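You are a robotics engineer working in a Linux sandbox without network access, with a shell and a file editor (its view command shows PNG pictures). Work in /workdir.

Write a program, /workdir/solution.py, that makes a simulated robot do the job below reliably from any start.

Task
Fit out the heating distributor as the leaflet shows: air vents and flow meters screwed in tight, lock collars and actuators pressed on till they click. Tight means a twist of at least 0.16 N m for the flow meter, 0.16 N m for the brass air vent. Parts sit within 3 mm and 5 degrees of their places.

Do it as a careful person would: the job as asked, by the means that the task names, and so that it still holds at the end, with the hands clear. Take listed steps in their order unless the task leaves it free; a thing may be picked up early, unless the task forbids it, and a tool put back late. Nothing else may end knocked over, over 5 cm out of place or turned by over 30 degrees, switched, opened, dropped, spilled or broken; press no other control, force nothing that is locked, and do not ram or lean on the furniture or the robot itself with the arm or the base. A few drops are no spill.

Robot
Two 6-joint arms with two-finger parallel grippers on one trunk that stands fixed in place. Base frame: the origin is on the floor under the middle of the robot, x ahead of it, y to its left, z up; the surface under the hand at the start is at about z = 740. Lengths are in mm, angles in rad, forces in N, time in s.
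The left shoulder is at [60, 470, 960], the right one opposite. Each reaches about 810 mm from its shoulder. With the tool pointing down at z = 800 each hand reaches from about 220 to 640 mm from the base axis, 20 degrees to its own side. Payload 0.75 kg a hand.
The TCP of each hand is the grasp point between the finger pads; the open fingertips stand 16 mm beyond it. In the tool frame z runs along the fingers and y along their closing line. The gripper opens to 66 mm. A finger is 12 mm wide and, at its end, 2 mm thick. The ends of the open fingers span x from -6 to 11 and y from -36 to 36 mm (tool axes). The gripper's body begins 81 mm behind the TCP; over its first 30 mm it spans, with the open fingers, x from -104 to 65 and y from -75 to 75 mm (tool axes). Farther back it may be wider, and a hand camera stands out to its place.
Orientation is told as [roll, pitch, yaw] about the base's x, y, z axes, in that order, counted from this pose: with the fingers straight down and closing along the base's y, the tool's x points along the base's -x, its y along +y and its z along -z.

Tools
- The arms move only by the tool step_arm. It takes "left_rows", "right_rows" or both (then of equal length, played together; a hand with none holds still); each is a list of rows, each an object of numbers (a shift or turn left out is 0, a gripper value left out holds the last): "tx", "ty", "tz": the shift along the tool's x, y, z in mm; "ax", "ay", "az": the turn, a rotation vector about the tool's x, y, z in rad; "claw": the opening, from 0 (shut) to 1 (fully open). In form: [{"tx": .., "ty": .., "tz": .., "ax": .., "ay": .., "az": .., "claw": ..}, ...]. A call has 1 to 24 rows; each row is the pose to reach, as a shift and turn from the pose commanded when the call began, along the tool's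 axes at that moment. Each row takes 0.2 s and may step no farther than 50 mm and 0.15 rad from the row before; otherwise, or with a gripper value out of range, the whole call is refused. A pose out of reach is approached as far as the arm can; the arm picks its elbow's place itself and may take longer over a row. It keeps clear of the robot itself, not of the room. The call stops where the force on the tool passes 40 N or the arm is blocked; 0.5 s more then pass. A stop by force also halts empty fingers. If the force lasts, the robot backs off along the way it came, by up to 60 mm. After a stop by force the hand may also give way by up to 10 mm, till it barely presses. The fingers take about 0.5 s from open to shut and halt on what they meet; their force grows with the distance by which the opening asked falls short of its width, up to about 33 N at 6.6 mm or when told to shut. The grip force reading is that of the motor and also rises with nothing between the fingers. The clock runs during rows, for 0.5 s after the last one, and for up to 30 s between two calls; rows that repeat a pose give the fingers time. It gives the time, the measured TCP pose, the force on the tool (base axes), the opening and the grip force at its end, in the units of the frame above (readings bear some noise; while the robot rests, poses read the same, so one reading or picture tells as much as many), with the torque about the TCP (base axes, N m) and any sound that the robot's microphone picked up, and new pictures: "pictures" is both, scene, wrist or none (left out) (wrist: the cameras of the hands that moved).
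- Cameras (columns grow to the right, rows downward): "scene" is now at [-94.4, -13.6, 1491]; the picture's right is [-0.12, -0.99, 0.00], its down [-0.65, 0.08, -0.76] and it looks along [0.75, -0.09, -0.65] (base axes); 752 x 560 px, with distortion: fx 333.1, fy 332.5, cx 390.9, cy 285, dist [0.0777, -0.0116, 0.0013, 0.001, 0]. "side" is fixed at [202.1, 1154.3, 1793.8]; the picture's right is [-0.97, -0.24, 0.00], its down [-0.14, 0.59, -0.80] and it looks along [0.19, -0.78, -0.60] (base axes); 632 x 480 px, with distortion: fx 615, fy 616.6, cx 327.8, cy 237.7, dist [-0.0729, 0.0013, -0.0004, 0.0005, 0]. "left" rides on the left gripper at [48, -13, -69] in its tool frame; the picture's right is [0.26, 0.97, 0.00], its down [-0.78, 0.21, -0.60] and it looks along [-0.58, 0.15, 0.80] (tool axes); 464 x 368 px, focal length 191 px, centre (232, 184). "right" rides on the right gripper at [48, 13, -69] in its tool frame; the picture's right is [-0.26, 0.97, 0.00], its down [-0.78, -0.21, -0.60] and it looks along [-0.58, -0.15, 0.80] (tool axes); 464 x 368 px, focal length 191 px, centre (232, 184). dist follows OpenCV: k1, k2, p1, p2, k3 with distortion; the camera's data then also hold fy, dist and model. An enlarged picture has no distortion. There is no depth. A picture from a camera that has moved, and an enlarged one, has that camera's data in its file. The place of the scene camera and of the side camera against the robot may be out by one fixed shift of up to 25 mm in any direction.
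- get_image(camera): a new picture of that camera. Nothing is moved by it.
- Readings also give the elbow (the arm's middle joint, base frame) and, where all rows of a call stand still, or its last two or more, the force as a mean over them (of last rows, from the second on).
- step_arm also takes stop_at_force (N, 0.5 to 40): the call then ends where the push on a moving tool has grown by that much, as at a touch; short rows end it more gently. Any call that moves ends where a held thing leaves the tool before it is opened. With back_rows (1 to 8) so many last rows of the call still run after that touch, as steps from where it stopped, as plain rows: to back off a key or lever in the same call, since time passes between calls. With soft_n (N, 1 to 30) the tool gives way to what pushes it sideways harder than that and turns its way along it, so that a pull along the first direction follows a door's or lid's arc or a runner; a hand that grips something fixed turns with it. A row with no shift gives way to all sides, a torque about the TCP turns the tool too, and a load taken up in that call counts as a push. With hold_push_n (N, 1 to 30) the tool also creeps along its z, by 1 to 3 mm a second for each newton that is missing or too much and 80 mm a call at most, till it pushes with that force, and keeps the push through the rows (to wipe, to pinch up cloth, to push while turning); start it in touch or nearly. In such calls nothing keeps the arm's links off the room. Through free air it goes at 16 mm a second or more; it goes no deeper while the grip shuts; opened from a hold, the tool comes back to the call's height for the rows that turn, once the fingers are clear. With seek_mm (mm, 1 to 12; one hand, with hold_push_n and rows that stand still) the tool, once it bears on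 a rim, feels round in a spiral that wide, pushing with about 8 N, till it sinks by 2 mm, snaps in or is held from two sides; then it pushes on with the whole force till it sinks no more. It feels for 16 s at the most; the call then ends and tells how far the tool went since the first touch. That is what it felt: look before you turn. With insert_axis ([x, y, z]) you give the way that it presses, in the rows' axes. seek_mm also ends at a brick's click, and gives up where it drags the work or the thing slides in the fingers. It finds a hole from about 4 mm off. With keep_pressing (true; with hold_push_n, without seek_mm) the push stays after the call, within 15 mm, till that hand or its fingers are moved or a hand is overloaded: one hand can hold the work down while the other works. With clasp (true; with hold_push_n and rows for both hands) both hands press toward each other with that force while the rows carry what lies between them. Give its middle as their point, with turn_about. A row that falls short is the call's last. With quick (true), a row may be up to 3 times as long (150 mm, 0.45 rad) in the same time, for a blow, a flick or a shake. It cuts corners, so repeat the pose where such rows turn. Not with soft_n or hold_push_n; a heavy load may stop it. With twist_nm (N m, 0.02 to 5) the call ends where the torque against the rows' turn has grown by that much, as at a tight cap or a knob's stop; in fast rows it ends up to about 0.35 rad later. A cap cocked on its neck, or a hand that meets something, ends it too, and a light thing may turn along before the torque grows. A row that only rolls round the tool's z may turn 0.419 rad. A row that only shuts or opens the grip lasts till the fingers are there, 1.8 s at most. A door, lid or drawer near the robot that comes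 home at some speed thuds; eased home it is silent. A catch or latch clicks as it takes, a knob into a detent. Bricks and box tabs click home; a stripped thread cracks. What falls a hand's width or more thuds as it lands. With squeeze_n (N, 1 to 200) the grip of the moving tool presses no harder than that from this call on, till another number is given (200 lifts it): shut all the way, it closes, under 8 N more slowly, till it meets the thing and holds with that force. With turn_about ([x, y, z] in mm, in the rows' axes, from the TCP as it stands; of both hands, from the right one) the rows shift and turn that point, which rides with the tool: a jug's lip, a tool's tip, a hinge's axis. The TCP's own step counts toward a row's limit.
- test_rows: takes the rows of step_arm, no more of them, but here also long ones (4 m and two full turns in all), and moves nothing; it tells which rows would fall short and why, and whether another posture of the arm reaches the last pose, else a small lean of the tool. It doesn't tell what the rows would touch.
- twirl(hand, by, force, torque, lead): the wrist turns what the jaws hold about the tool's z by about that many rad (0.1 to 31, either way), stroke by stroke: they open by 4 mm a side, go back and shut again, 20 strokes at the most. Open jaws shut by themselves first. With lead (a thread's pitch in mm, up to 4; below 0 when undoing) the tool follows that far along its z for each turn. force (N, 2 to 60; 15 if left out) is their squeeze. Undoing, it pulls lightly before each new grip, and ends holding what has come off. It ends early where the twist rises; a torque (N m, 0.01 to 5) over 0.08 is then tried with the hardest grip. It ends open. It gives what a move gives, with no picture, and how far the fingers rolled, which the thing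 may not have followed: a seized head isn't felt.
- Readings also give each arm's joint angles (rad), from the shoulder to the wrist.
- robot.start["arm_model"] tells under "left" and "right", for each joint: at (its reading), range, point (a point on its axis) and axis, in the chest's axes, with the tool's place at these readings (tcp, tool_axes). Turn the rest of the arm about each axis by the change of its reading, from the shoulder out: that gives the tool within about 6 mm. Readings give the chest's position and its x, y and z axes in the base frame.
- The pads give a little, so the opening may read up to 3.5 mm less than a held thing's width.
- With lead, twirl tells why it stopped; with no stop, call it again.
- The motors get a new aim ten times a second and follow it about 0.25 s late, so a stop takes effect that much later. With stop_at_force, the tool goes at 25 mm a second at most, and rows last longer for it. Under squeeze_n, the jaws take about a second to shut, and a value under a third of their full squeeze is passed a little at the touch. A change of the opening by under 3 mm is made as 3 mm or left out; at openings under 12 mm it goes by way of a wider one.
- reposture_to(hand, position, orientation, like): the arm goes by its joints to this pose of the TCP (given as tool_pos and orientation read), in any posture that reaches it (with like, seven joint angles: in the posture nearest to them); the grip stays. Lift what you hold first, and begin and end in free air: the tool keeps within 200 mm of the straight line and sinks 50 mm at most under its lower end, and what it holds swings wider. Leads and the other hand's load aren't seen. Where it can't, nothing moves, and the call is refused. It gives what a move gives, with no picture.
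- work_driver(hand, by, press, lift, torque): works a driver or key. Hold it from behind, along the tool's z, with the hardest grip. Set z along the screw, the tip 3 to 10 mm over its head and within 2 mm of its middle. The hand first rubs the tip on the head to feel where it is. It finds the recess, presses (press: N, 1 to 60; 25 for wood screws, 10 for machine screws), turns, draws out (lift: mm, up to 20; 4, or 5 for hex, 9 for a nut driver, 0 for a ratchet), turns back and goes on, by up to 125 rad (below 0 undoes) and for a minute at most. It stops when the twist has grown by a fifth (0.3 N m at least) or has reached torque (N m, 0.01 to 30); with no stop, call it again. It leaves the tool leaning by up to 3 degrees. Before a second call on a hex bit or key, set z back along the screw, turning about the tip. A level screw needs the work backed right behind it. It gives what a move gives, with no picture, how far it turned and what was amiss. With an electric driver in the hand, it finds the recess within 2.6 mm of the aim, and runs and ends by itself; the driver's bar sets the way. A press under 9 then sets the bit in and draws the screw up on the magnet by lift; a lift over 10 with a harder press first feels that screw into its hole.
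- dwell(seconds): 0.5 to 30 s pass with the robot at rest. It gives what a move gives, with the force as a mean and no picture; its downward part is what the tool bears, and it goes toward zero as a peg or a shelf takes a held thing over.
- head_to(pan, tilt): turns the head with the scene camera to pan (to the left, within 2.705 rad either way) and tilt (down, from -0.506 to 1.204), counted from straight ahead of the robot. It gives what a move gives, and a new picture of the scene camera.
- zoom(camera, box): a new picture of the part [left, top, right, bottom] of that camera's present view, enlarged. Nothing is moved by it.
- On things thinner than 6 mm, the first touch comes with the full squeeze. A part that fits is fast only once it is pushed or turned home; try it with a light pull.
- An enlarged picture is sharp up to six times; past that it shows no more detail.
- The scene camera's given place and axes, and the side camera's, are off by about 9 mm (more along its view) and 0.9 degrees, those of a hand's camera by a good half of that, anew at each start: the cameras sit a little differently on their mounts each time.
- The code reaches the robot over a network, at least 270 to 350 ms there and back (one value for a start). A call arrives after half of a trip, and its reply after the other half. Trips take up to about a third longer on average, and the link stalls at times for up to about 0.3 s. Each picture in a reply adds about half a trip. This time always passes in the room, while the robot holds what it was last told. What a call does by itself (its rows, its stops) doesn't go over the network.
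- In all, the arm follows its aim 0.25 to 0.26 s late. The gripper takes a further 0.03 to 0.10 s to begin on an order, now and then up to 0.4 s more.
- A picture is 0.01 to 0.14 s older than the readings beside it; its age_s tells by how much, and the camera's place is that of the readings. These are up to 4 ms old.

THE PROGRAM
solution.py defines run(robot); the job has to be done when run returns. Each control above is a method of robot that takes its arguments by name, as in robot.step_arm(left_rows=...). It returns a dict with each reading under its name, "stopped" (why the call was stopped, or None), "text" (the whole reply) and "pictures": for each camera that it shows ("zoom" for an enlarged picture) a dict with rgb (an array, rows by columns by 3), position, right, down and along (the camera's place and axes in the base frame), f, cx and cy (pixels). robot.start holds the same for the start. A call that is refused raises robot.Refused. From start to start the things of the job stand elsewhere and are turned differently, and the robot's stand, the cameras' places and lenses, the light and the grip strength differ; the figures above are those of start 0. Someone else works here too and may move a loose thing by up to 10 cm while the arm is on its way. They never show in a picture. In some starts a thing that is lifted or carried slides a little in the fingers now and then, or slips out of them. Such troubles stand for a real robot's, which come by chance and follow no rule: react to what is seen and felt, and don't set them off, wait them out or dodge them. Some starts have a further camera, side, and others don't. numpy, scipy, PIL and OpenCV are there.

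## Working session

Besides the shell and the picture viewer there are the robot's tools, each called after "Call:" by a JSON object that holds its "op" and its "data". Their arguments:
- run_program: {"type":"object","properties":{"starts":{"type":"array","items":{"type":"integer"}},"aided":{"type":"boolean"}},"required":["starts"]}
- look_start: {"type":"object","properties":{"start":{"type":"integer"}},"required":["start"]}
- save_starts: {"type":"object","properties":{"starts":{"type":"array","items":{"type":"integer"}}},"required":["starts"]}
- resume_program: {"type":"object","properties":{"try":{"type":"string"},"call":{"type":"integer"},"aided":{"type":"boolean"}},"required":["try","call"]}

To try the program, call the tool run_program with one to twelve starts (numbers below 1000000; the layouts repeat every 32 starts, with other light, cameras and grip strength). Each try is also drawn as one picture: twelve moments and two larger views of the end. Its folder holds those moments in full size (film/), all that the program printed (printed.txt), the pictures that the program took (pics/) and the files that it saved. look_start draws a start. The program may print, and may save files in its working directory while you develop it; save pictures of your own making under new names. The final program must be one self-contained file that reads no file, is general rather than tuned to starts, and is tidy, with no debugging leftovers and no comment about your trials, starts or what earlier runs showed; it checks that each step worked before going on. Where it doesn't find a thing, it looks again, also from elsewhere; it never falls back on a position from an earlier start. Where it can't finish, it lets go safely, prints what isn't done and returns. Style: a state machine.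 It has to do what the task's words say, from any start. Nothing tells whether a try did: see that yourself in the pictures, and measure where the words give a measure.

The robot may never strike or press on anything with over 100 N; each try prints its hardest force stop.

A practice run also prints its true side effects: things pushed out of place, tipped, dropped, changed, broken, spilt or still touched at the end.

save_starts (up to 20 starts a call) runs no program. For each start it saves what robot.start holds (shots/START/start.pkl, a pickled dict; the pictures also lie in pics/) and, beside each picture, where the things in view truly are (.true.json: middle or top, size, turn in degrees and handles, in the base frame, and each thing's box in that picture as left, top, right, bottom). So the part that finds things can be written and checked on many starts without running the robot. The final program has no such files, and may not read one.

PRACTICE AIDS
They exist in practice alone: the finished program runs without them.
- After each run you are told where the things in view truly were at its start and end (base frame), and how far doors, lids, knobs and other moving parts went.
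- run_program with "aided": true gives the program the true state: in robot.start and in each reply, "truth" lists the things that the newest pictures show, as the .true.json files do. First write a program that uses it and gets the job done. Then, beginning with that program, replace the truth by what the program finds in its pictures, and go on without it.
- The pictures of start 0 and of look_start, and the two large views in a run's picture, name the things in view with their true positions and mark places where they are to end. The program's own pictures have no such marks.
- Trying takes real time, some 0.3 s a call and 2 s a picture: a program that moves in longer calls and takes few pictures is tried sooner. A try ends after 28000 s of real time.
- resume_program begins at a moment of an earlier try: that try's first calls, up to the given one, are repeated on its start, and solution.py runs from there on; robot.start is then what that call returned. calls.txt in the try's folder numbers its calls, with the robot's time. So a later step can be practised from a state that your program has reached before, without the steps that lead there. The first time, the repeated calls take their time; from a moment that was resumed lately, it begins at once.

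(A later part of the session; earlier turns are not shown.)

Call:
{"op": "run_program", "data": {"starts": [2,11], "aided": true}}

```text
start 2: the program ran to its end; ended at 2791 s after 1485 calls; force stops 3, the hardest at 40 N; side effects: none; picture: runs/021_start2/film.png
truly, at the start (base frame, mm): brass air vent middle [493.0, -302.0, 787.0], turned 82.0 degrees; brass air vent middle [502.0, -232.0, 787.0], turned 82.0 degrees; flow meter middle [557.0, -336.0, 788.0], turned 82.0 degrees; flow meter middle [565.0, -276.0, 788.0], turned 82.0 degrees; flow meter middle [573.0, -217.0, 788.0], turned 82.0 degrees; red lock collar middle [723.0, 195.0, 753.0], turned 70.0 degrees; red lock collar middle [577.0, 321.0, 753.0], turned 113.0 degrees; red lock collar middle [646.0, 374.0, 753.0], turned 94.0 degrees; white valve actuator middle [558.0, 164.0, 767.0], turned 117.0 degrees; white valve actuator middle [549.0, 255.0, 767.0], turned 102.0 degrees; white valve actuator middle [477.0, 314.0, 767.0], turned 81.0 degrees
truly, at the end (base frame, mm): brass air vent middle [600.0, 132.0, 847.0], turned -78.0 degrees; brass air vent middle [500.0, 132.0, 847.0], turned 127.0 degrees; flow meter middle [600.0, -45.0, 848.0], turned 166.0 degrees; flow meter middle [600.0, 10.0, 848.0], turned 173.0 degrees; flow meter middle [600.0, 65.0, 848.0], turned 177.0 degrees; red lock collar middle [600.0, -45.0, 830.0], turned 22.0 degrees; red lock collar middle [600.0, 65.0, 830.0], turned 124.0 degrees; red lock collar middle [600.0, 10.0, 830.0], turned 163.0 degrees; white valve actuator middle [500.0, 65.0, 838.0], turned 113.0 degrees; white valve actuator middle [500.0, -45.0, 838.0], turned 112.0 degrees; white valve actuator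 middle [500.0, 10.0, 838.0], turned 103.0 degrees
PICK: the right arm was stopped: stopped in row 2 (right hand): the force o
PICK: the left hand has met something
All parts are fitted.

start 11: the program ran to its end; ended at 4132 s after 2085 calls; force stops 12, the hardest at 42 N; side effects: none; picture: runs/021_start11/film.png
truly, at the start (base frame, mm): brass air vent middle [531.0, -291.0, 787.0], turned 95.0 degrees; brass air vent middle [525.0, -221.0, 787.0], turned 95.0 degrees; flow meter middle [600.0, -310.0, 788.0], turned 95.0 degrees; flow meter middle [595.0, -251.0, 788.0], turned 95.0 degrees; flow meter middle [591.0, -191.0, 788.0], turned 95.0 degrees; red lock collar middle [693.0, 252.0, 753.0], turned 93.0 degrees; red lock collar middle [678.0, 325.0, 753.0], turned 124.0 degrees; red lock collar middle [726.0, 388.0, 753.0], turned 58.0 degrees; white valve actuator middle [406.0, 214.0, 767.0], turned 68.0 degrees; white valve actuator middle [552.0, 255.0, 767.0], turned 92.0 degrees; white valve actuator middle [452.0, 330.0, 767.0], turned 114.0 degrees
truly, at the end (base frame, mm): brass air vent middle [600.0, 132.0, 847.0], turned 70.0 degrees; brass air vent middle [500.0, 132.0, 847.0], turned 141.0 degrees; flow meter middle [600.0, 65.0, 848.0], turned 121.0 degrees; flow meter middle [600.0, 10.0, 848.0], turned 53.0 degrees; flow meter middle [600.0, -45.0, 848.0], turned 93.0 degrees; red lock collar middle [600.0, 65.0, 830.0], turned 62.0 degrees; red lock collar middle [601.0, 10.0, 858.0], turned 165.0 degrees; red lock collar middle [600.0, 10.0, 831.0], turned -161.0 degrees; white valve actuator middle [500.0, 10.0, 838.0], turned 18.0 degrees; white valve actuator middle [500.0, -45.0, 838.0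], turned 92.0 degrees; white valve actuator middle [500.0, 65.0, 838.0], turned 99.0 degrees
PUT: the right arm was stopped: stopped in row 12 (right hand): the force o
PICK: the flow meter is not where it was seen
PICK: the flow meter is not where it was seen
PICK: the flow meter is not where it was seen
PICK: the flow meter is not where it was seen
PICK: the right arm was stopped: stopped in row 3 (right hand): the force o
RECOVER: the right arm was stopped: stopped in row 4 (right hand): the forc
RECOVER: the right arm was stopped: stopped in row 4 (right hand): the forc
RECOVER: the right arm was stopped: stopped in row 4 (right hand): the forc
RECOVER: the right arm was stopped: stopped in row 4 (right hand): the forc
RECOVER: the right arm was stopped: stopped in row 4 (right hand): the forc
RECOVER: the right arm was stopped: stopped in row 3 (right hand): the forc
PUT: the left arm was stopped: stopped in row 4 (left hand): the force on t
PUT: the left arm was stopped: stopped in row 4 (left hand): the force on t
PRESS: the left hand has met something
PRESS: the left hand has met something
PRESS: the left hand has met something
PRESS: the left hand has met something
PRESS: the left hand has met something
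PRESS: the left hand has met something
PRESS: the left hand has met something
PRESS: the left hand has met something
Not done: lock collar, lock collar
```

```bash
cd /workdir/dev; grep -E "SETBACK|  move|  fasten|anyhow" /workdir/runs/021_start2/trace.txt | sed 's/  */ /g' | cut -c1-130; echo; grep -E "SETBACK|  move|  fasten|anyhow" /workdir/runs/021_start11/trace.txt | sed 's/  */ /g' | cut -c1-130 | head -48
```

```text
[42] anyhow actuator [540. 0.] 90 0.05 at [554. -45. 767.] tilt 180 az -102 TRUE d[-23.4 187.3 -0.5] tilt 0
[45] anyhow actuator [660. 0.] 90 0.11 at [628. 82. 761.] tilt 90 az 8 TRUE d[-97. 60.5 5.8] tilt 0
[52] anyhow actuator [ 540. -120.] 90 0.15 at [ 520. -176. 761.] tilt 98 az 82 TRUE d[ 10.3 318.7 5.7] tilt 0
[58] anyhow actuator [540. 120.] 90 0.55 at [530. 142. 765.] tilt 0 az 0 TRUE d[0.1 0.3 1.6] tilt 0
[59] anyhow actuator [530. 142.] 16 0.53 at [530. 143. 765.] tilt 0 az 0 TRUE d[ 0.6 -0.2 2.5] tilt 0
[61] move air vent [ 473.7 -253.5 751. ] r t0.80 h-30±0 m7.8 -> [571.8 -11.8 811. ] 7.5
[93] move air vent [571.8 -11.8 811. ] l t0.70 h-40±0 m8.6 -> [472.4 110.5 816. ] 7.5
[123] fasten l t0.50 h-40±50 m8.6
[215] move air vent [ 463.8 -322.8 751. ] r t1.10 h-80±0 m7.1 -> [572. 43.2 811. ] 7.4
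[249] move air vent [572. 43.2 811. ] l t0.50 h-40±0 m9.0 -> [572.4 109.9 816. ] 8.7
[278] fasten l t0.50 h-35±50 m8.7
[370] move flow meter [ 544.5 -238.4 751. ] r t0.70 h-10±0 m7.6 -> [571.8 -11.8 817.5] 4.8
[403] move flow meter [571.8 -11.8 817.5] l t0.70 h-40±0 m8.6 -> [572. 43.2 817.5] 4.3
[432] fasten l t0.70 h-5±10 m3.3
[774] move flow meter [ 535.9 -297.7 751. ] r t0.80 h-35±0 m6.8 -> [571.8 -11.8 817.5] 6.5
[801] fasten r t0.80 h40±20 m6.4
[1003] move flow meter [ 528.6 -356.4 751. ] r t0.70 h-25±0 m7.6 -> [571.5 -66.8 817.5] 7.6
[1030] fasten r t0.70 h40±35 m7.6
[1147] move lock collar [695.6 172.7 740. ] l t0.90 h-50±0 m7.8 -> [571.8 -11.8 822. ] 7.6
[1183] move lock collar [571.8 -11.8 822. ] r t1.00 h75±0 m7.6 -> [571.5 -66.8 822. ] 7.6
[1195] SETBACK the right arm was stopped: stopped in row 2 (right hand): the force on the tool passed its limit at 40 N (the readi
[1213] fasten r t0.60 h40±0 m8.8
[1231] move lock collar [619. 351.5 740. ] l t0.90 h-90±0 m7.6 -> [571.8 -11.8 822. ] 7.7
[1262] fasten l t0.70 h-25±0 m8.4
[1280] move lock collar [550. 298.6 740. ] l t0.50 h-55±0 m8.6 -> [572. 43.2 822. ] 8.6
[1310] fasten l t0.50 h-30±0 m8.9
[1327] move actuator [521. 232.4 740. ] l t0.50 h-60±0 m8.6 -> [471.5 -66.2 811.5] 8.7
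[1360] fasten r t0.50 h45±0 m9.0
[1379] move actuator [449.3 291.7 740. ] l t0.50 h-70±0 m8.5 -> [471.8 -11.2 811.5] 8.6
[1408] fasten r t0.50 h45±0 m9.0
[1427] move actuator [530. 142.7 737. ] l t1.00 h-80±0 m2.7 -> [472. 43.8 811.5] 2.7
[1435] SETBACK the left hand has met something
[1442] move actuator [530.4 144.1 739. ] l t0.90 h-80±0 m3.3 -> [472. 43.8 811.5] 3.4
[1468] fasten l t0.50 h-45±0 m9.0

[43] anyhow flow meter [540. 0.] 90 0.04 at [601. 46. 752.] tilt 98 az -91 TRUE d[ -3.2 -225.6 35.9] tilt 0
[46] anyhow flow meter [660. 0.] 90 0.07 at [579. -33. 752.] tilt 97 az 117 TRUE d[ 18.2 -147.2 36.3] tilt 0
[49] anyhow flow meter [ 540. -120.] 90 0.18 at [ 510. -132. 752.] tilt 92 az 96 TRUE d[ 87.1 -48. 36.2] tilt 0
[55] anyhow flow meter [540. 120.] 90 0.07 at [600. 134. 752.] tilt 98 az 46 TRUE d[ -2.8 -314.1 36.1] tilt 0
[62] anyhow flow meter [420. 0.] 90 0.10 at [355. 32. 777.] tilt 0 az 0 TRUE d[ 242.3 -211.7 10.9] tilt 0
[65] anyhow flow meter [ 660. -120.] 90 0.10 at [648. -82. 751.] tilt 98 az 31 TRUE d[-51. -97.6 36.8] tilt 0
[72] anyhow flow meter [660. 120.] 90 0.04 at [637. 176. 752.] tilt 98 az 16 TRUE d[ -39.9 -355.4 36.2] tilt 0
[79] anyhow flow meter [ 420. -120.] 90 0.13 at [ 344. -129. 777.] tilt 0 az 0 TRUE d[253.8 -50.5 11.1] tilt 0
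[86] anyhow flow meter [420. 120.] 90 0.06 at [471. 139. 752.] tilt 98 az -177 TRUE d[ 126.6 -318.8 35.8] tilt 0
[92] anyhow flow meter [ 540. -240.] 90 0.32 at [ 604. -240. 787.] tilt 0 az 0 TRUE d[-2.3 0.2 0.9] tilt 0
[93] anyhow flow meter [ 604. -240.] 16 0.38 at [ 604. -240. 787.] tilt 0 az 0 TRUE d[-2.5 0.5 0.9] tilt 0
[93] move air vent [ 532.1 -210.5 751. ] r t0.80 h-20±0 m7.8 -> [604.7 21.2 811. ] 7.6
[125] move air vent [604.7 21.2 811. ] l t0.70 h-40±0 m8.6 -> [503.7 142.1 816. ] 7.6
[154] fasten l t0.50 h-40±50 m8.6
[246] move air vent [ 538.7 -280.3 751. ] r t0.80 h80±0 m7.8 -> [604.7 21.2 811. ] 7.3
[277] move air vent [604.7 21.2 811. ] l t0.70 h-40±0 m8.6 -> [603.7 142.9 816. ] 7.2
[306] fasten l t0.50 h-30±35 m8.1
[428] move flow meter [ 608.6 -298.9 751. ] r t0.80 h70±0 m6.9 -> [604.7 21.2 817.5] 4.4
[451] SETBACK the right arm was stopped: stopped in row 12 (right hand): the force on the tool passed its limit at 40 N (the readi
[472] move flow meter [604.7 21.2 817.5] l t0.70 h-40±0 m8.6 -> [604.2 76.2 817.5] 3.9
[502] fasten l t0.70 h-5±10 m2.8
[864] move flow meter [ 597.7 -179.5 751. ] r t0.90 h105±0 m6.1 -> [604.7 21.2 817.5] 5.2
[871] SETBACK the flow meter is not where it was seen
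[877] anyhow flow meter [ 603. -185.] 90 0.35 at [ 600. -178. 786.] tilt 0 az 0 TRUE d[-3.1 -1.6 1.9] tilt 0
[878] anyhow flow meter [ 600. -178.] 16 0.36 at [ 600. -178. 787.] tilt 0 az 0 TRUE d[-2.9 -1.4 0.9] tilt 0
[883] move flow meter [ 600.2 -178.5 750.1] r t0.90 h105±0 m5.2 -> [604.7 21.2 817.5] 5.1
[890] SETBACK the flow meter is not where it was seen
[896] anyhow flow meter [ 601. -185.] 90 0.33 at [ 600. -178. 786.] tilt 0 az 0 TRUE d[-2.5 -1.5 1.7] tilt 0
[897] anyhow flow meter [ 600. -178.] 16 0.36 at [ 599. -179. 790.] tilt 0 az 0 TRUE d[-1.4 -0.8 -2. ] tilt 0
[902] move flow meter [ 598.7 -179. 753. ] r t0.90 h105±0 m7.1 -> [604.7 21.2 817.5] 5.4
[909] SETBACK the flow meter is not where it was seen
[915] anyhow flow meter [ 602. -186.] 90 0.32 at [ 601. -178. 786.] tilt 0 az 0 TRUE d[-3.4 -1.4 1.9] tilt 0
[916] anyhow flow meter [ 601. -178.] 16 0.36 at [ 599. -179. 790.] tilt 0 az 0 TRUE d[-2.2 -0.6 -1.8] tilt 0
[921] move flow meter [ 599.5 -179.2 752.8] r t0.90 h105±0 m7.5 -> [604.7 21.2 817.5] 5.4
[928] SETBACK the flow meter is not where it was seen
[934] anyhow flow meter [ 602. -185.] 90 0.33 at [ 600. -178. 786.] tilt 0 az 0 TRUE d[-3.1 -1.5 2. ] tilt 0
[935] anyhow flow meter [ 600. -178.] 16 0.35 at [ 600. -178. 787.] tilt 0 az 0 TRUE d[-3.2 -1.4 1.1] tilt 0
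[940] move flow meter [ 604.4 -240.3 750.1] r t0.90 h105±0 m5.2 -> [604.7 21.2 817.5] 5.1
[968] fasten r t0.90 h55±20 m5.0
[1170] move flow meter [ 600.5 -178.4 749.9] r t0.60 h60±0 m7.3 -> [605.1 -33.8 817.5] 6.6
[1198] fasten r t0.70 h40±25 m7.0
[1360] move lock collar [726.9 399.4 740. ] l t0.90 h-55±0 m7.7 -> [604.7 21.2 822. ] 7.6
[1395] move lock collar [604.7 21.2 822. ] r t1.00 h75±0 m7.6 -> [605.1 -33.8 822. ] 7.6
[1408] SETBACK the right arm was stopped: stopped in row 3 (right hand): the force on the tool passed its limit at 40 N (the readi
[1410] SETBACK the right arm was stopped: stopped in row 4 (right hand): the force on the tool passed its limit at 40 N (the readi
[1412] SETBACK the right arm was stopped: stopped in row 4 (right hand): the force on the tool passed its limit at 42 N (the readi
[1414] SETBACK the right arm was stopped: stopped in row 4 (right hand): the force on the tool passed its limit at 42 N (the readi
[1416] SETBACK the right arm was stopped: stopped in row 4 (right hand): the force on the tool passed its limit at 40 N (the readi
```

```bash
cd /workdir/dev && wc -l p[0-9]_*.py && cat p0_base.py p4_model.py p5_world.py
```

```text
   74 p0_base.py
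   91 p1_solid.py
  244 p2_vision.py
   46 p3_kin.py
  105 p4_model.py
  153 p5_world.py
  170 p6_survey.py
  291 p7_arm.py
  171 p8_plan.py
  370 p9_job.py
 1715 total
import copy
import itertools
from dataclasses import dataclass, field, replace
from enum import Enum, auto

import cv2
import numpy as np
from scipy.ndimage import maximum_filter, minimum_filter1d
from scipy.spatial import ConvexHull
from scipy.spatial.transform import Rotation

# ---------------------------------------------------------------------------
# Poses: 4 x 4 matrices, or arrays of them; mm and rad
# ---------------------------------------------------------------------------

SIDEWAYS, UP = np.eye(3)[1:]


def norm(vectors):
    return np.linalg.norm(vectors, axis=-1)


def unit(vectors):
    return vectors / np.maximum(norm(vectors), 1e-9)[..., None]


def rot(vectors):
    vectors = np.array(vectors, float)
    return Rotation.from_rotvec(vectors.reshape(-1, 3)).as_matrix().reshape(*vectors.shape, 3)


def about(axis, angles):
    return rot(np.multiply.outer(angles, axis))


def rotvec(matrix):
    return Rotation.from_matrix(matrix).as_rotvec()


def frame(position=(0, 0, 0), axes=np.eye(3)):
    pose = np.zeros(np.broadcast_shapes(np.shape(position)[:-1], axes.shape[:-2]) + (4, 4))
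    pose[..., :3, :3], pose[..., :3, 3], pose[..., 3, 3] = axes, position, 1
    return pose


def inv(pose):
    return frame(-pose[:3, :3].T @ pose[:3, 3], pose[:3, :3].T)


def apply(pose, points):
    """Points carried by a pose; a list of points gives one list for each of many poses."""
    shift = pose[..., :3, 3] if pose.ndim == 2 else pose[..., None, :3, 3]
    return np.asarray(points, float) @ np.swapaxes(pose[..., :3, :3], -1, -2) + shift


def nudge(pose, step, pivot=None):
    """The pose shifted by step[:3] and turned by step[3:] about the pivot (its origin by default)."""
    pivot = pose[:3, 3] if pivot is None else pivot
    turn = rot(step[3:])
    return frame(pivot + step[:3] + turn @ (pose[:3, 3] - pivot), turn @ pose[:3, :3])


def gap(pose, goal):
    """The step that nudges pose onto goal."""
    return np.r_[goal[:3, 3] - pose[:3, 3], rotvec(goal[:3, :3] @ pose[:3, :3].T)]


def raised(pose, height):
    return frame(UP * height) @ pose


def bearing(vectors):
    return np.arctan2(vectors[..., 1], vectors[..., 0])


# ---------------------------------------------------------------------------
# Models: the distributor, the parts, their block, the leaflet and the gripper
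# ---------------------------------------------------------------------------

TABLE = 740.0
PORT_TOP, VALVE_TOP = 80.7, 83.0


def distributor_solids():
    """The bare distributor. Its origin is on the table; x points to the blue bar and y to the caps."""
    solids, middle = [], 52.2
    for x, colour in ((-50, "red"), (50, "blue")):
        solids += [Solid(along_y(rounded(16.3, 15.5, 4, -143, 102), x, middle), "brass"),
                   Solid(along_y(turned([(16.85, 121), (16.85, 134.7), (15.5, 137.9), (12.4, 139.2)]), x, middle), colour),
                   Solid(along_y(rod(21, 104.7, 121, sides=6), x, middle), "brass"),
                   Solid(along_y(rod(15, -153.7, -145, sides=6), x, middle), "brass"),
                   Solid(rod(13.45, 67.7, PORT_TOP, (x, -121.7, 0)), "brass"),
                   Solid(rod(8.9, PORT_TOP, PORT_TOP + 0.05, (x, -121.7, 0)), "hole")]
        for y in (87.9, -90.9):
            solids += [Solid(along_y(rounded(16.8, 16, 4.5, y - 5.5, y + 5.5), x, middle), "steel"),
                       Solid(box((x - 14.2, x + 14.2), (y - 11.6, y + 11.6), (2, 35.7)), "steel", 0.3)]
        for y in (55, 0, -55):
            solids.append(Solid(rod(12.2, 12.9, 24.9, (x, y, 0)), "brass"))
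            if colour == "red":
                solids += [Solid(rod(13.1, 67.7, PORT_TOP, (x, y, 0)), "brass"),
                           Solid(rod(10.6, PORT_TOP, PORT_TOP + 0.05, (x, y, 0)), "hole")]
            else:
                solids.append(Solid(turned([(15.05, 67.7), (15.05, VALVE_TOP - 2), (13.05, VALVE_TOP)], (x, y, 0)), "steel"))
    return solids + [Solid(box((-97.2, 97.2), (y - 11.5, y + 11.5), (0, 2)), "steel") for y in (87.9, -90.9)]


@dataclass(eq=False)
class Kind:
    """A kind of part. Its origin is the middle of its foot."""
    name: str
    solids: list
    height: float
    cap: float            # its radius at the very top
    width: float          # where it is gripped
    grip: float           # height of the fingertips on it
    home: float           # height of its foot over the table once it is fitted
    rest: float           # how far above its home it rests before it is fastened
    mouth: float          # how far above its home it has to be in line with its seat
    sleeve: float = 0     # how far its seat reaches into it before that
    straddle: float = 0   # the opening with which the fingertips press it on; 0 if it is screwed in
    droop: float = 0      # by how much its top points down when it lies

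    def __post_init__(self):
        self.bulk = [solid.points for solid in self.solids] + [rod(self.cap, 0, self.height)]
        self.skin = skin(np.concatenate(self.bulk), 8)
        self.hole = [Solid(rod(self.solids[0].points[:, 0].max() + 1, 11, 11.05), "hole")]


VENT = Kind("air vent", [Solid(turned([(7, 0), (7.95, 1.2), (7.95, 11.3)]), "brass"), Solid(rod(11, 11.3, 19.3, sides=12), "brass", 0),
                         Solid(turned([(13, 19.3), (15.8, 22.45), (15.8, 54)]), "brass", seams=[54]),
                         Solid(turned([(16.5, 54), (16.5, 60.2), (5, 63.8)]), "brass", seams=[54, 63.8])],
            height=72, cap=12, width=33, grip=38, home=71, rest=5, mouth=10)
METER = Kind("flow meter", [Solid(turned([(9, 0), (10, 1), (10, 11)]), "brass"), Solid(rod(12.9, 11, 29.8), "black"),
                            Solid(rod(12.6, 29.8, 29.85), "grey", 0), Solid(turned([(6.9, 29.8), (6.9, 69), (3.5, 74)]), "glass", 0.5),
                            *(Solid(rod(7.05, z, z + 0.6, sides=24), "black", 0.5) for z in range(37, 62, 6))],
             height=74, cap=7, width=26, grip=17, home=70.5, rest=7, mouth=10.5, droop=0.14)
COLLAR = Kind("lock collar", [Solid(turned([(17.35, -0.3), (17.75, 22.6), (16.15, 26.1)]), "red"), Solid(rod(7.5, 26.1, 26.15), "hole")],
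              height=26, cap=16, width=35, grip=11, home=77, rest=5, mouth=46, sleeve=22, straddle=22)
ACTUATOR = Kind("actuator", [Solid(rod(19.4, 0, 11), "grey"), Solid(turned([(21.5, 11), (21.5, 47.9), (19.55, 52.1)]), "white"),
                             Solid(rod(10.75, 52.1, 55), "blue")],
                height=55, cap=11, width=43, grip=30, home=70, rest=1.5, mouth=13, straddle=13)

KINDS = VENT, METER, COLLAR, ACTUATOR

# The seats on the distributor, in the leaflet's order.
SEATS = ([(VENT, (x, -121.7)) for x in (50, -50)] + [(METER, (-50, y)) for y in (-55, 0, 55)]
         + [(COLLAR, (-50, y)) for y in (55, 0, -55)] + [(ACTUATOR, (50, y)) for y in (55, 0, -55)])

DISTRIBUTOR = distributor_solids()
BLOCK_CORNER = np.array([62, 90, 22])
BLOCK = [Solid(box((-1, 1), (-1, 1), (0, 1)) * BLOCK_CORNER, "wood")]
BLOCK_HOLES = [(VENT, (34, y, 11)) for y in (-35, 35)] + [(METER, (-34, y, 11)) for y in (-60, 0, 60)]
LEAFLET = [Solid(np.r_[box((-96.5, -92), (-210, 210), (0,)), box((48, 52), (-210, 210), (265,))], "white"),
           Solid(box((-92, 90), (-210, 210), (0, 2)), "white", 0.5),
           *(Solid([(x, y + side, z) for x, z in ((-92, 2), (76, 2), (27, 220)) for side in (-1.5, 1.5)], "white", 0.5)
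             for y in (-127, 127))]
LEAFLET_BULK = [box((x, 96), (-212, 212), (0, (x + 118) * 1.82)) for x in np.linspace(-100, 29, 7)]

CHEST = [Solid(box((-20, 158), (-620, 620), (890, 912)), "black")]
# The points between the fingertips, in the tool's frame, that go on the axis of a standing and of a fallen part.
TIP, PAD = np.array([6.0, 0.0, 14.0]), np.array([3.0, 0.0, 9.0])


def finger_pieces(opening, side, tip_end=16):
    tip, middle, knee, root = (box(xs, side * (opening / 2 + np.array(ys)), (z,)) for xs, ys, z in (
        ((-2, 8), (0.2, 1.85), tip_end), ((-19.6, 18.2), (5, 23.3), -34), ((-29, 31), (6.8, 28), -56), ((-21, 22), (7.3, 28), -80)))
    return np.r_[tip, middle], np.r_[middle, knee, root]


def finger_solids(opening):
    """Both fingers, in the tool's frame."""
    return [Solid(piece, "black", weight) for side in (-1, 1) for piece, weight in zip(finger_pieces(opening, side), (1, 0))]


FINGER_SKIN = np.concatenate([skin(piece, 6) for piece in finger_pieces(0, 1, tip_end=9)])
PALM_SKIN = np.r_[skin(box((-21, 21), (-75, 75), (-108, -78)), 9), skin(box((-35, 35), (-50, 50), (-108, -82)), 9),
                  skin(box((-104, -35), (-22, 22), (-150, -85)), 12)]
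CAMERA_SKIN = np.r_[skin(box((44, 65), (4, 25), (-88, -68)), 6), skin(box((35, 60), (4, 25), (-108, -88)), 9)]
LINK_RADIUS = 36.0


# ---------------------------------------------------------------------------
# The world: what stands where, and how much room there is around it
# ---------------------------------------------------------------------------

class Setback(Exception):
    """A step did not work out."""


@dataclass(eq=False)
class Part:
    kind: Kind
    pose: np.ndarray
    sunk: bool = False   # its threaded stub is out of sight in a hole
    sure: bool = False   # a hand has seen it from close by, or has set it there

    @property
    def solids(self):
        return self.kind.solids[self.sunk:]

    @property
    def foot(self):
        return self.pose[:3, 3]

    @property
    def middle(self):
        return apply(self.pose, UP * self.kind.height / 2)

    @property
    def upright(self):
        return self.pose[2, 2] > 0.95


@dataclass(eq=False)
class Place:
    """A seat on the distributor, or a place where a part only waits."""
    kind: Kind
    rest: np.ndarray           # where the part's foot comes to rest
    mouth: float               # how far above that it may first meet something
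    home: np.ndarray = None    # on a seat: where its foot is once it is fastened
    axes: np.ndarray = field(default_factory=lambda: np.eye(3))
    part: Part = None
    done: bool = False
    put_off: bool = False
    setbacks: int = 0

    @property
    def sleeve(self):
        return 0 if self.home is None else self.kind.sleeve

    def site(self, height=0.0):
        return frame(self.rest + UP * height, self.axes)

    def filled(self):
        """A part as it rests here."""
        return Part(self.kind, self.site(), sunk=bool(self.axes[2, 2] > 0.95 and not self.kind.straddle), sure=True)


def lying_axes(kind, count):
    """So many directions in which a part's axis can lie."""
    return about(UP, np.arange(count) * 2 * np.pi / count) @ about(SIDEWAYS, kind.droop)[:, 0]


def resting(kind, axis, spots, eye):
    """The poses of a part that rests on each of the spots with its axis this way, and the same side to an eye."""
    along = np.broadcast_to(axis, spots.shape)
    across = unit(np.cross(along, spots - eye))
    axes = np.stack([np.cross(across, along), across, along], -1)
    depth = min((solid.points @ axes[0, 2]).min() for solid in kind.solids)
    return frame(spots - kind.height / 2 * along * (1, 1, 0) - UP * depth, axes)


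class Obstacles:
    """Convex things as upright prisms, each a rectangle with rounded corners that reaches down to the table."""

    def __init__(self, hulls):
        self.prisms = []
        for points in hulls:
            plan, top = points[:, :2].astype(np.float32), points[:, 2].max()
            middle, radius = cv2.minEnclosingCircle(plan)
            centre, size, angle = cv2.minAreaRect(plan)
            if np.pi * radius ** 2 < np.prod(size):
                self.prisms.append((np.array(middle), np.eye(2), np.zeros(2), radius, top))
            else:
                self.prisms.append((np.array(centre), about(UP, np.radians(angle))[:2, :2], np.array(size) / 2, 0.0, top))

    def clearance(self, points, radii, enough):
        """The least distance, up to `enough`, for each of many sets of balls."""
        low = points[..., 2] - radii
        least = np.minimum(low.min(1) - TABLE, enough)
        owner, ball = np.nonzero(low < max(prism[-1] for prism in self.prisms) + enough)
        order = np.argsort(low[owner, ball])
        owner, ball = owner[order], ball[order]
        low, points, radii = low[owner, ball], points[owner, ball], radii[ball]
        for centre, axes, half, radius, top in self.prisms:
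            count, span = np.searchsorted(low, top + enough), norm(half) + radius + enough
            near = np.flatnonzero(abs(points[:count, 1] - centre[1]) < span + radii[:count])
            beyond = abs((points[near, :2] - centre) @ axes) - half
            aside = norm(np.maximum(beyond, 0)) + np.minimum(beyond.max(1), 0) - radius
            above = points[near, 2] - top
            distance = np.hypot(np.maximum(aside, 0), np.maximum(above, 0)) + np.minimum(np.maximum(aside, above), 0)
            np.minimum.at(least, owner[near], distance - radii[near])
        return least


class World:
    def __init__(self, distributor):
        self.distributor, self.leaflet, self.block = distributor, None, None
        self.loose, self.seats = [], []
        self.doubted = []   # spots at which a hand did not find what the scene camera showed
        for kind, (x, y) in SEATS:
            home = apply(distributor, (x, y, kind.home))
            self.seats.append(Place(kind, home + UP * kind.rest, kind.mouth - kind.rest, home))

    def mounted(self):
        return [seat.part for seat in self.seats if seat.part]

    def missing(self, kind):
        """How many parts of a kind are not accounted for."""
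        return sum(seat.kind is kind for seat in self.seats) - sum(part.kind is kind for part in self.loose + self.mounted())

    def is_open(self, seat):
        """Whether a seat is there to take a part: a collar needs its flow meter under it."""
        under = [other for other in self.seats if other.kind is METER and norm((other.home - seat.home)[:2]) < 1]
        return seat.kind is not COLLAR or under[0].done

    def sockets(self, kind):
        """The free seats and holes that take a part of this kind. A vent also goes where a flow meter does."""
        seats = [seat for seat in self.seats if not seat.part and self.is_open(seat)]
        places = [seat for seat in seats if seat.kind is kind]
        places += [Place(kind, seat.home + UP * 0.5, 10) for seat in seats if kind is VENT and seat.kind is METER]
        if self.block is not None:
            places += [Place(kind, apply(self.block, foot), 11) for owner, foot in BLOCK_HOLES if kind in (owner, VENT)]
        points = np.concatenate([apply(part.pose, part.kind.skin) for part in self.loose] + [np.zeros((1, 3))])
        return [place for place in places if norm((points - place.rest)[:, :2]).min() > kind.width / 2 + 2]

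    def bodies(self, camera, parts=None):
        """The furniture and these parts (all, by default) as solids with their poses in the camera's frame."""
        things = [(DISTRIBUTOR, self.distributor), (LEAFLET, self.leaflet), (BLOCK, self.block)]
        things += [(part.solids, part.pose) for part in (self.loose + self.mounted() if parts is None else parts)]
        return [(solids, inv(camera) @ pose) for solids, pose in things if pose is not None]

    def obstacles(self, site=None, without=()):
        """What the arms keep clear of, but for some parts and what stands on the upright line through a site."""
        hulls = [apply(pose, solid.points) for solids, pose in self.bodies(np.eye(4), []) if solids is not LEAFLET for solid in solids]
        for part in self.loose + self.mounted():
            if part not in without:
                hulls += [apply(part.pose, points) for points in part.kind.bulk]
        if site is not None:
            hulls = [points for points in hulls if norm(points.mean(0)[:2] - site[:2]) > 5]
        return Obstacles(hulls + [apply(self.leaflet, points) for points in LEAFLET_BULK if self.leaflet is not None])
```

```bash
cd /workdir/dev && cat p8_plan.py
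```

```text
# ---------------------------------------------------------------------------
# Planning: which arm, with its fingers leaning how far, and from which side
# ---------------------------------------------------------------------------

TILTS = np.arange(0.2, 1.25, 0.1)         # of the fingers against the axis of a standing part
ANY_TILTS = np.arange(-2.7, 2.75, 0.15)   # and of a fallen one
HEADINGS = np.radians(np.arange(-180, 180, 5))
LEAST_ROOM, AMPLE_ROOM = 1.0, 9.0
POOR, GOOD = 1.5, 6.0                     # merits: not to be tried; not to be bettered by a handover
PICK_SPARES, REGRIP_SPARE = (20, 10), 12  # how much wider than the part the fingers open
SLIDE = 26.0                              # how far a collar may slide down its glass by itself
HOVER = 20.0
SIDE_BANDS, MIDDLE_BANDS = ((-475, -199), (200, 476)), ((-125, -49), (-25, 26), (50, 126))


@dataclass
class Stance:
    """How a hand stands to a part."""
    arm: Arm
    hold: np.ndarray   # the tool's pose in the part's frame
    heading: float     # the turn of that frame about the part's axis
    sweep: float       # how far the hand can turn about the axis either way
    opening: float
    merit: float

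    def tool(self, site, turn=0.0):
        return site @ frame(axes=about(UP, self.heading + turn)) @ self.hold


@dataclass
class Move:
    part: Part
    stance: Stance   # at the pick
    place: Place
    merit: float


def holds_at(height, tilts=TILTS, point=TIP):
    """Tool poses, one for each tilt, with a point of the tool on a part's axis."""
    return frame(UP * height, aim(0, tilts)) @ frame(-point)


def ease(joints):
    """From 0 down: how far the arm keeps from being stretched, from a straight wrist and from its limits."""
    _, _, elbow, roll, wrist, twist = np.moveaxis(joints, -1, 0)
    possible = (elbow > 0.23) & (wrist > 0.25) & (wrist < 2.0) & (abs(roll) < 2.0) & (abs(twist) < 2.4)
    return np.where(possible, 20 * np.minimum(elbow - 0.5, 0) + 6 * np.minimum(wrist - 0.5, 0) - 0.3 * abs(twist), -np.inf)


def stances(arm, obstacles, site, holds, rise, opening, sweeping=False):
    """For each hold, the best stance to a part at a site, with the fingers closing level and room to rise so far."""
    poses = site @ frame(axes=about(UP, HEADINGS)) @ holds[:, None]
    joints = arm.joints_for(poses)
    merit = np.minimum(ease(joints), ease(arm.joints_for(raised(poses, rise))))
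    merit[abs(poses[..., 2, 1]) > 0.1] = -np.inf
    possible = np.isfinite(merit)
    if possible.any():
        room = obstacles.clearance(*arm.balls(joints[possible], opening), AMPLE_ROOM)
        merit[possible] += np.where(room > LEAST_ROOM, room, -np.inf)
    merit -= 2 * abs(np.arccos(np.clip(-poses[..., 2, 2], -1, 1)) - 0.5) + 5 * abs(poses[..., 2, 1])
    spans = (2, 3, 4, 5, 7, 10) if sweeping else (0,)
    merit = np.stack([minimum_filter1d(merit, 2 * span + 1, axis=1, mode="wrap") + (1.3 * np.log2(span / 10) if span else 0)
                      for span in spans], 1)
    best = [np.unravel_index(table.argmax(), table.shape) for table in merit]
    return [Stance(arm, hold, HEADINGS[heading], np.radians(5 * spans[span]), opening, table.max())
            for hold, table, (span, heading) in zip(holds, merit, best)]


def best_of(options):
    best = max(options, key=lambda option: option.merit, default=None)
    return best if best and np.isfinite(best.merit) else None


def pick_stances(world, arm, part, holds, without=()):
    """The fingers open less wide where that gives them more room."""
    obstacles = world.obstacles(part.foot if part.upright else None, [part, *without])
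    wide, narrow = (stances(arm, obstacles, part.pose, holds, 25, part.kind.width + spare) for spare in PICK_SPARES)
    return [max(first, replace(second, merit=second.merit - 1), key=lambda stance: stance.merit) for first, second in zip(wide, narrow)]


def put_stances(world, arm, place, holds, final=False, without=()):
    """At its final place, a threaded part also needs room for a first stroke."""
    kind, lift = place.kind, SLIDE if place.sleeve else 0
    return stances(arm, world.obstacles(place.rest, without), place.site(lift), holds, place.mouth + place.sleeve + 8 - lift,
                   kind.width + REGRIP_SPARE, sweeping=final and not kind.straddle)


def fastening_stance(world, arms, seat):
    """The fingertips stand on the top of a pressed-on part. A screwed one is gripped higher up where that gives more room."""
    kind, obstacles = seat.kind, world.obstacles(seat.home)
    if kind.straddle:
        tasks = [(kind.height + 2.7, kind.straddle, 0)]
    else:
        tasks = [(kind.grip + 1.5, kind.width + REGRIP_SPARE, 0), (kind.grip + 6, kind.width + REGRIP_SPARE - 2, 1)]
    return best_of(replace(stance, merit=stance.merit - cost) for arm in arms for height, opening, cost in tasks
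                   for stance in stances(arm, obstacles, frame(seat.home), holds_at(height), 15, opening, not kind.straddle))


def viewing_stance(world, arms, spot):
    """From where a hand's camera looks at a spot as steeply as it can."""
    obstacles, holds = world.obstacles(), holds_at(0, TILTS[:6], UP * 150)
    return best_of(replace(stance, merit=stance.merit - 5 * tilt) for arm in arms
                   for tilt, stance in zip(TILTS, stances(arm, obstacles, frame(spot), holds, 0, OPEN)) if stance.merit > 5)


def free_spots(world, bands):
    """In each of some bands across the table, the spot with the most room around it."""
    obstacles, chosen = world.obstacles(), []
    for band in bands:
        spots = grid((300, 551), band, 25).reshape(-1, 3)
        low, high = (obstacles.clearance(spots[:, None] + UP * height, np.zeros(1), height) for height in (50, 110))
        order = np.argsort(0.02 * norm(spots - (400, np.mean(band), TABLE)) - high)
        chosen += list(spots[order][low[order] > 49][:1])
    return chosen


def waiting_places(world, kind):
    """Where a part can wait upright: in a hole, on a seat or, if it has a flat foot, on the table."""
    spots = free_spots(world, SIDE_BANDS + MIDDLE_BANDS) if kind.straddle else []
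    return world.sockets(kind) + [Place(kind, spot, 8) for spot in spots]


def lying_places(world, kind):
    spots = np.array(free_spots(world, SIDE_BANDS)).reshape(-1, 1, 3)
    poses = [resting(kind, axis, spot, spot + UP)[0] for spot in spots for axis in lying_axes(kind, 8)]
    return [Place(kind, pose[:3, 3], 8, axes=pose[:3, :3]) for pose in poses]


def jointly(first, second):
    """The merit of two steps, which is mostly that of the worse one."""
    return 0.85 * min(first, second) + 0.15 * max(first, second)


def best_move(world, arms, parts, holds, goals, stops, final=False):
    """The move that brings one of the parts to a goal or, where no one grip does well, to a stop for another grip."""
    gone = parts if len(parts) == 1 else []

    def picks_of(parts):
        return {(arm, part): pick_stances(world, arm, part, holds, gone) for arm in arms for part in parts}

    def puts_at(places, final=False):
        return {(arm, place): put_stances(world, arm, place, holds, final, gone) for arm in arms for place in places}

    def best_pair(picks, puts):
        return best_of(Move(part, pick, place, jointly(pick.merit, put.merit)) for arm, part in picks for other, place in puts
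                       if other is arm for pick, put in zip(picks[arm, part], puts[arm, place]))

    picks, puts = picks_of(parts), puts_at(goals, final)
    options = [best_pair(picks, puts)]
    if not (options[0] and options[0].merit > GOOD):
        for place in stops:
            onward = best_pair(picks_of([place.filled()]), puts)
            first = onward and best_pair(picks, puts_at([place]))
            options.append(first and replace(first, merit=jointly(first.merit, onward.merit)))
    return max((move for move in options if move and move.merit > POOR), default=None,
               key=lambda move: move.merit - 2 * (move.place in stops))


def next_move(world, arms, seat):
    """The next move toward filling a seat: first a part that waits on the distributor, last one that has fallen over."""
    kind = seat.kind
    parts = [part for part in world.loose if part.kind is kind]
    standing = [part for part in parts if part.upright]
    standing = [part for part in standing if part.foot[2] > TABLE + 50] or standing
    places = [place for place in waiting_places(world, kind) if place is not seat]
    move = standing and best_move(world, arms, standing, holds_at(kind.grip), [seat], places, final=True)
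    for part in parts:
        if not move and not part.upright:
            move = best_move(world, arms, [part], holds_at(kind.grip + 3, ANY_TILTS, PAD), places, lying_places(world, kind))
    return move or None
```

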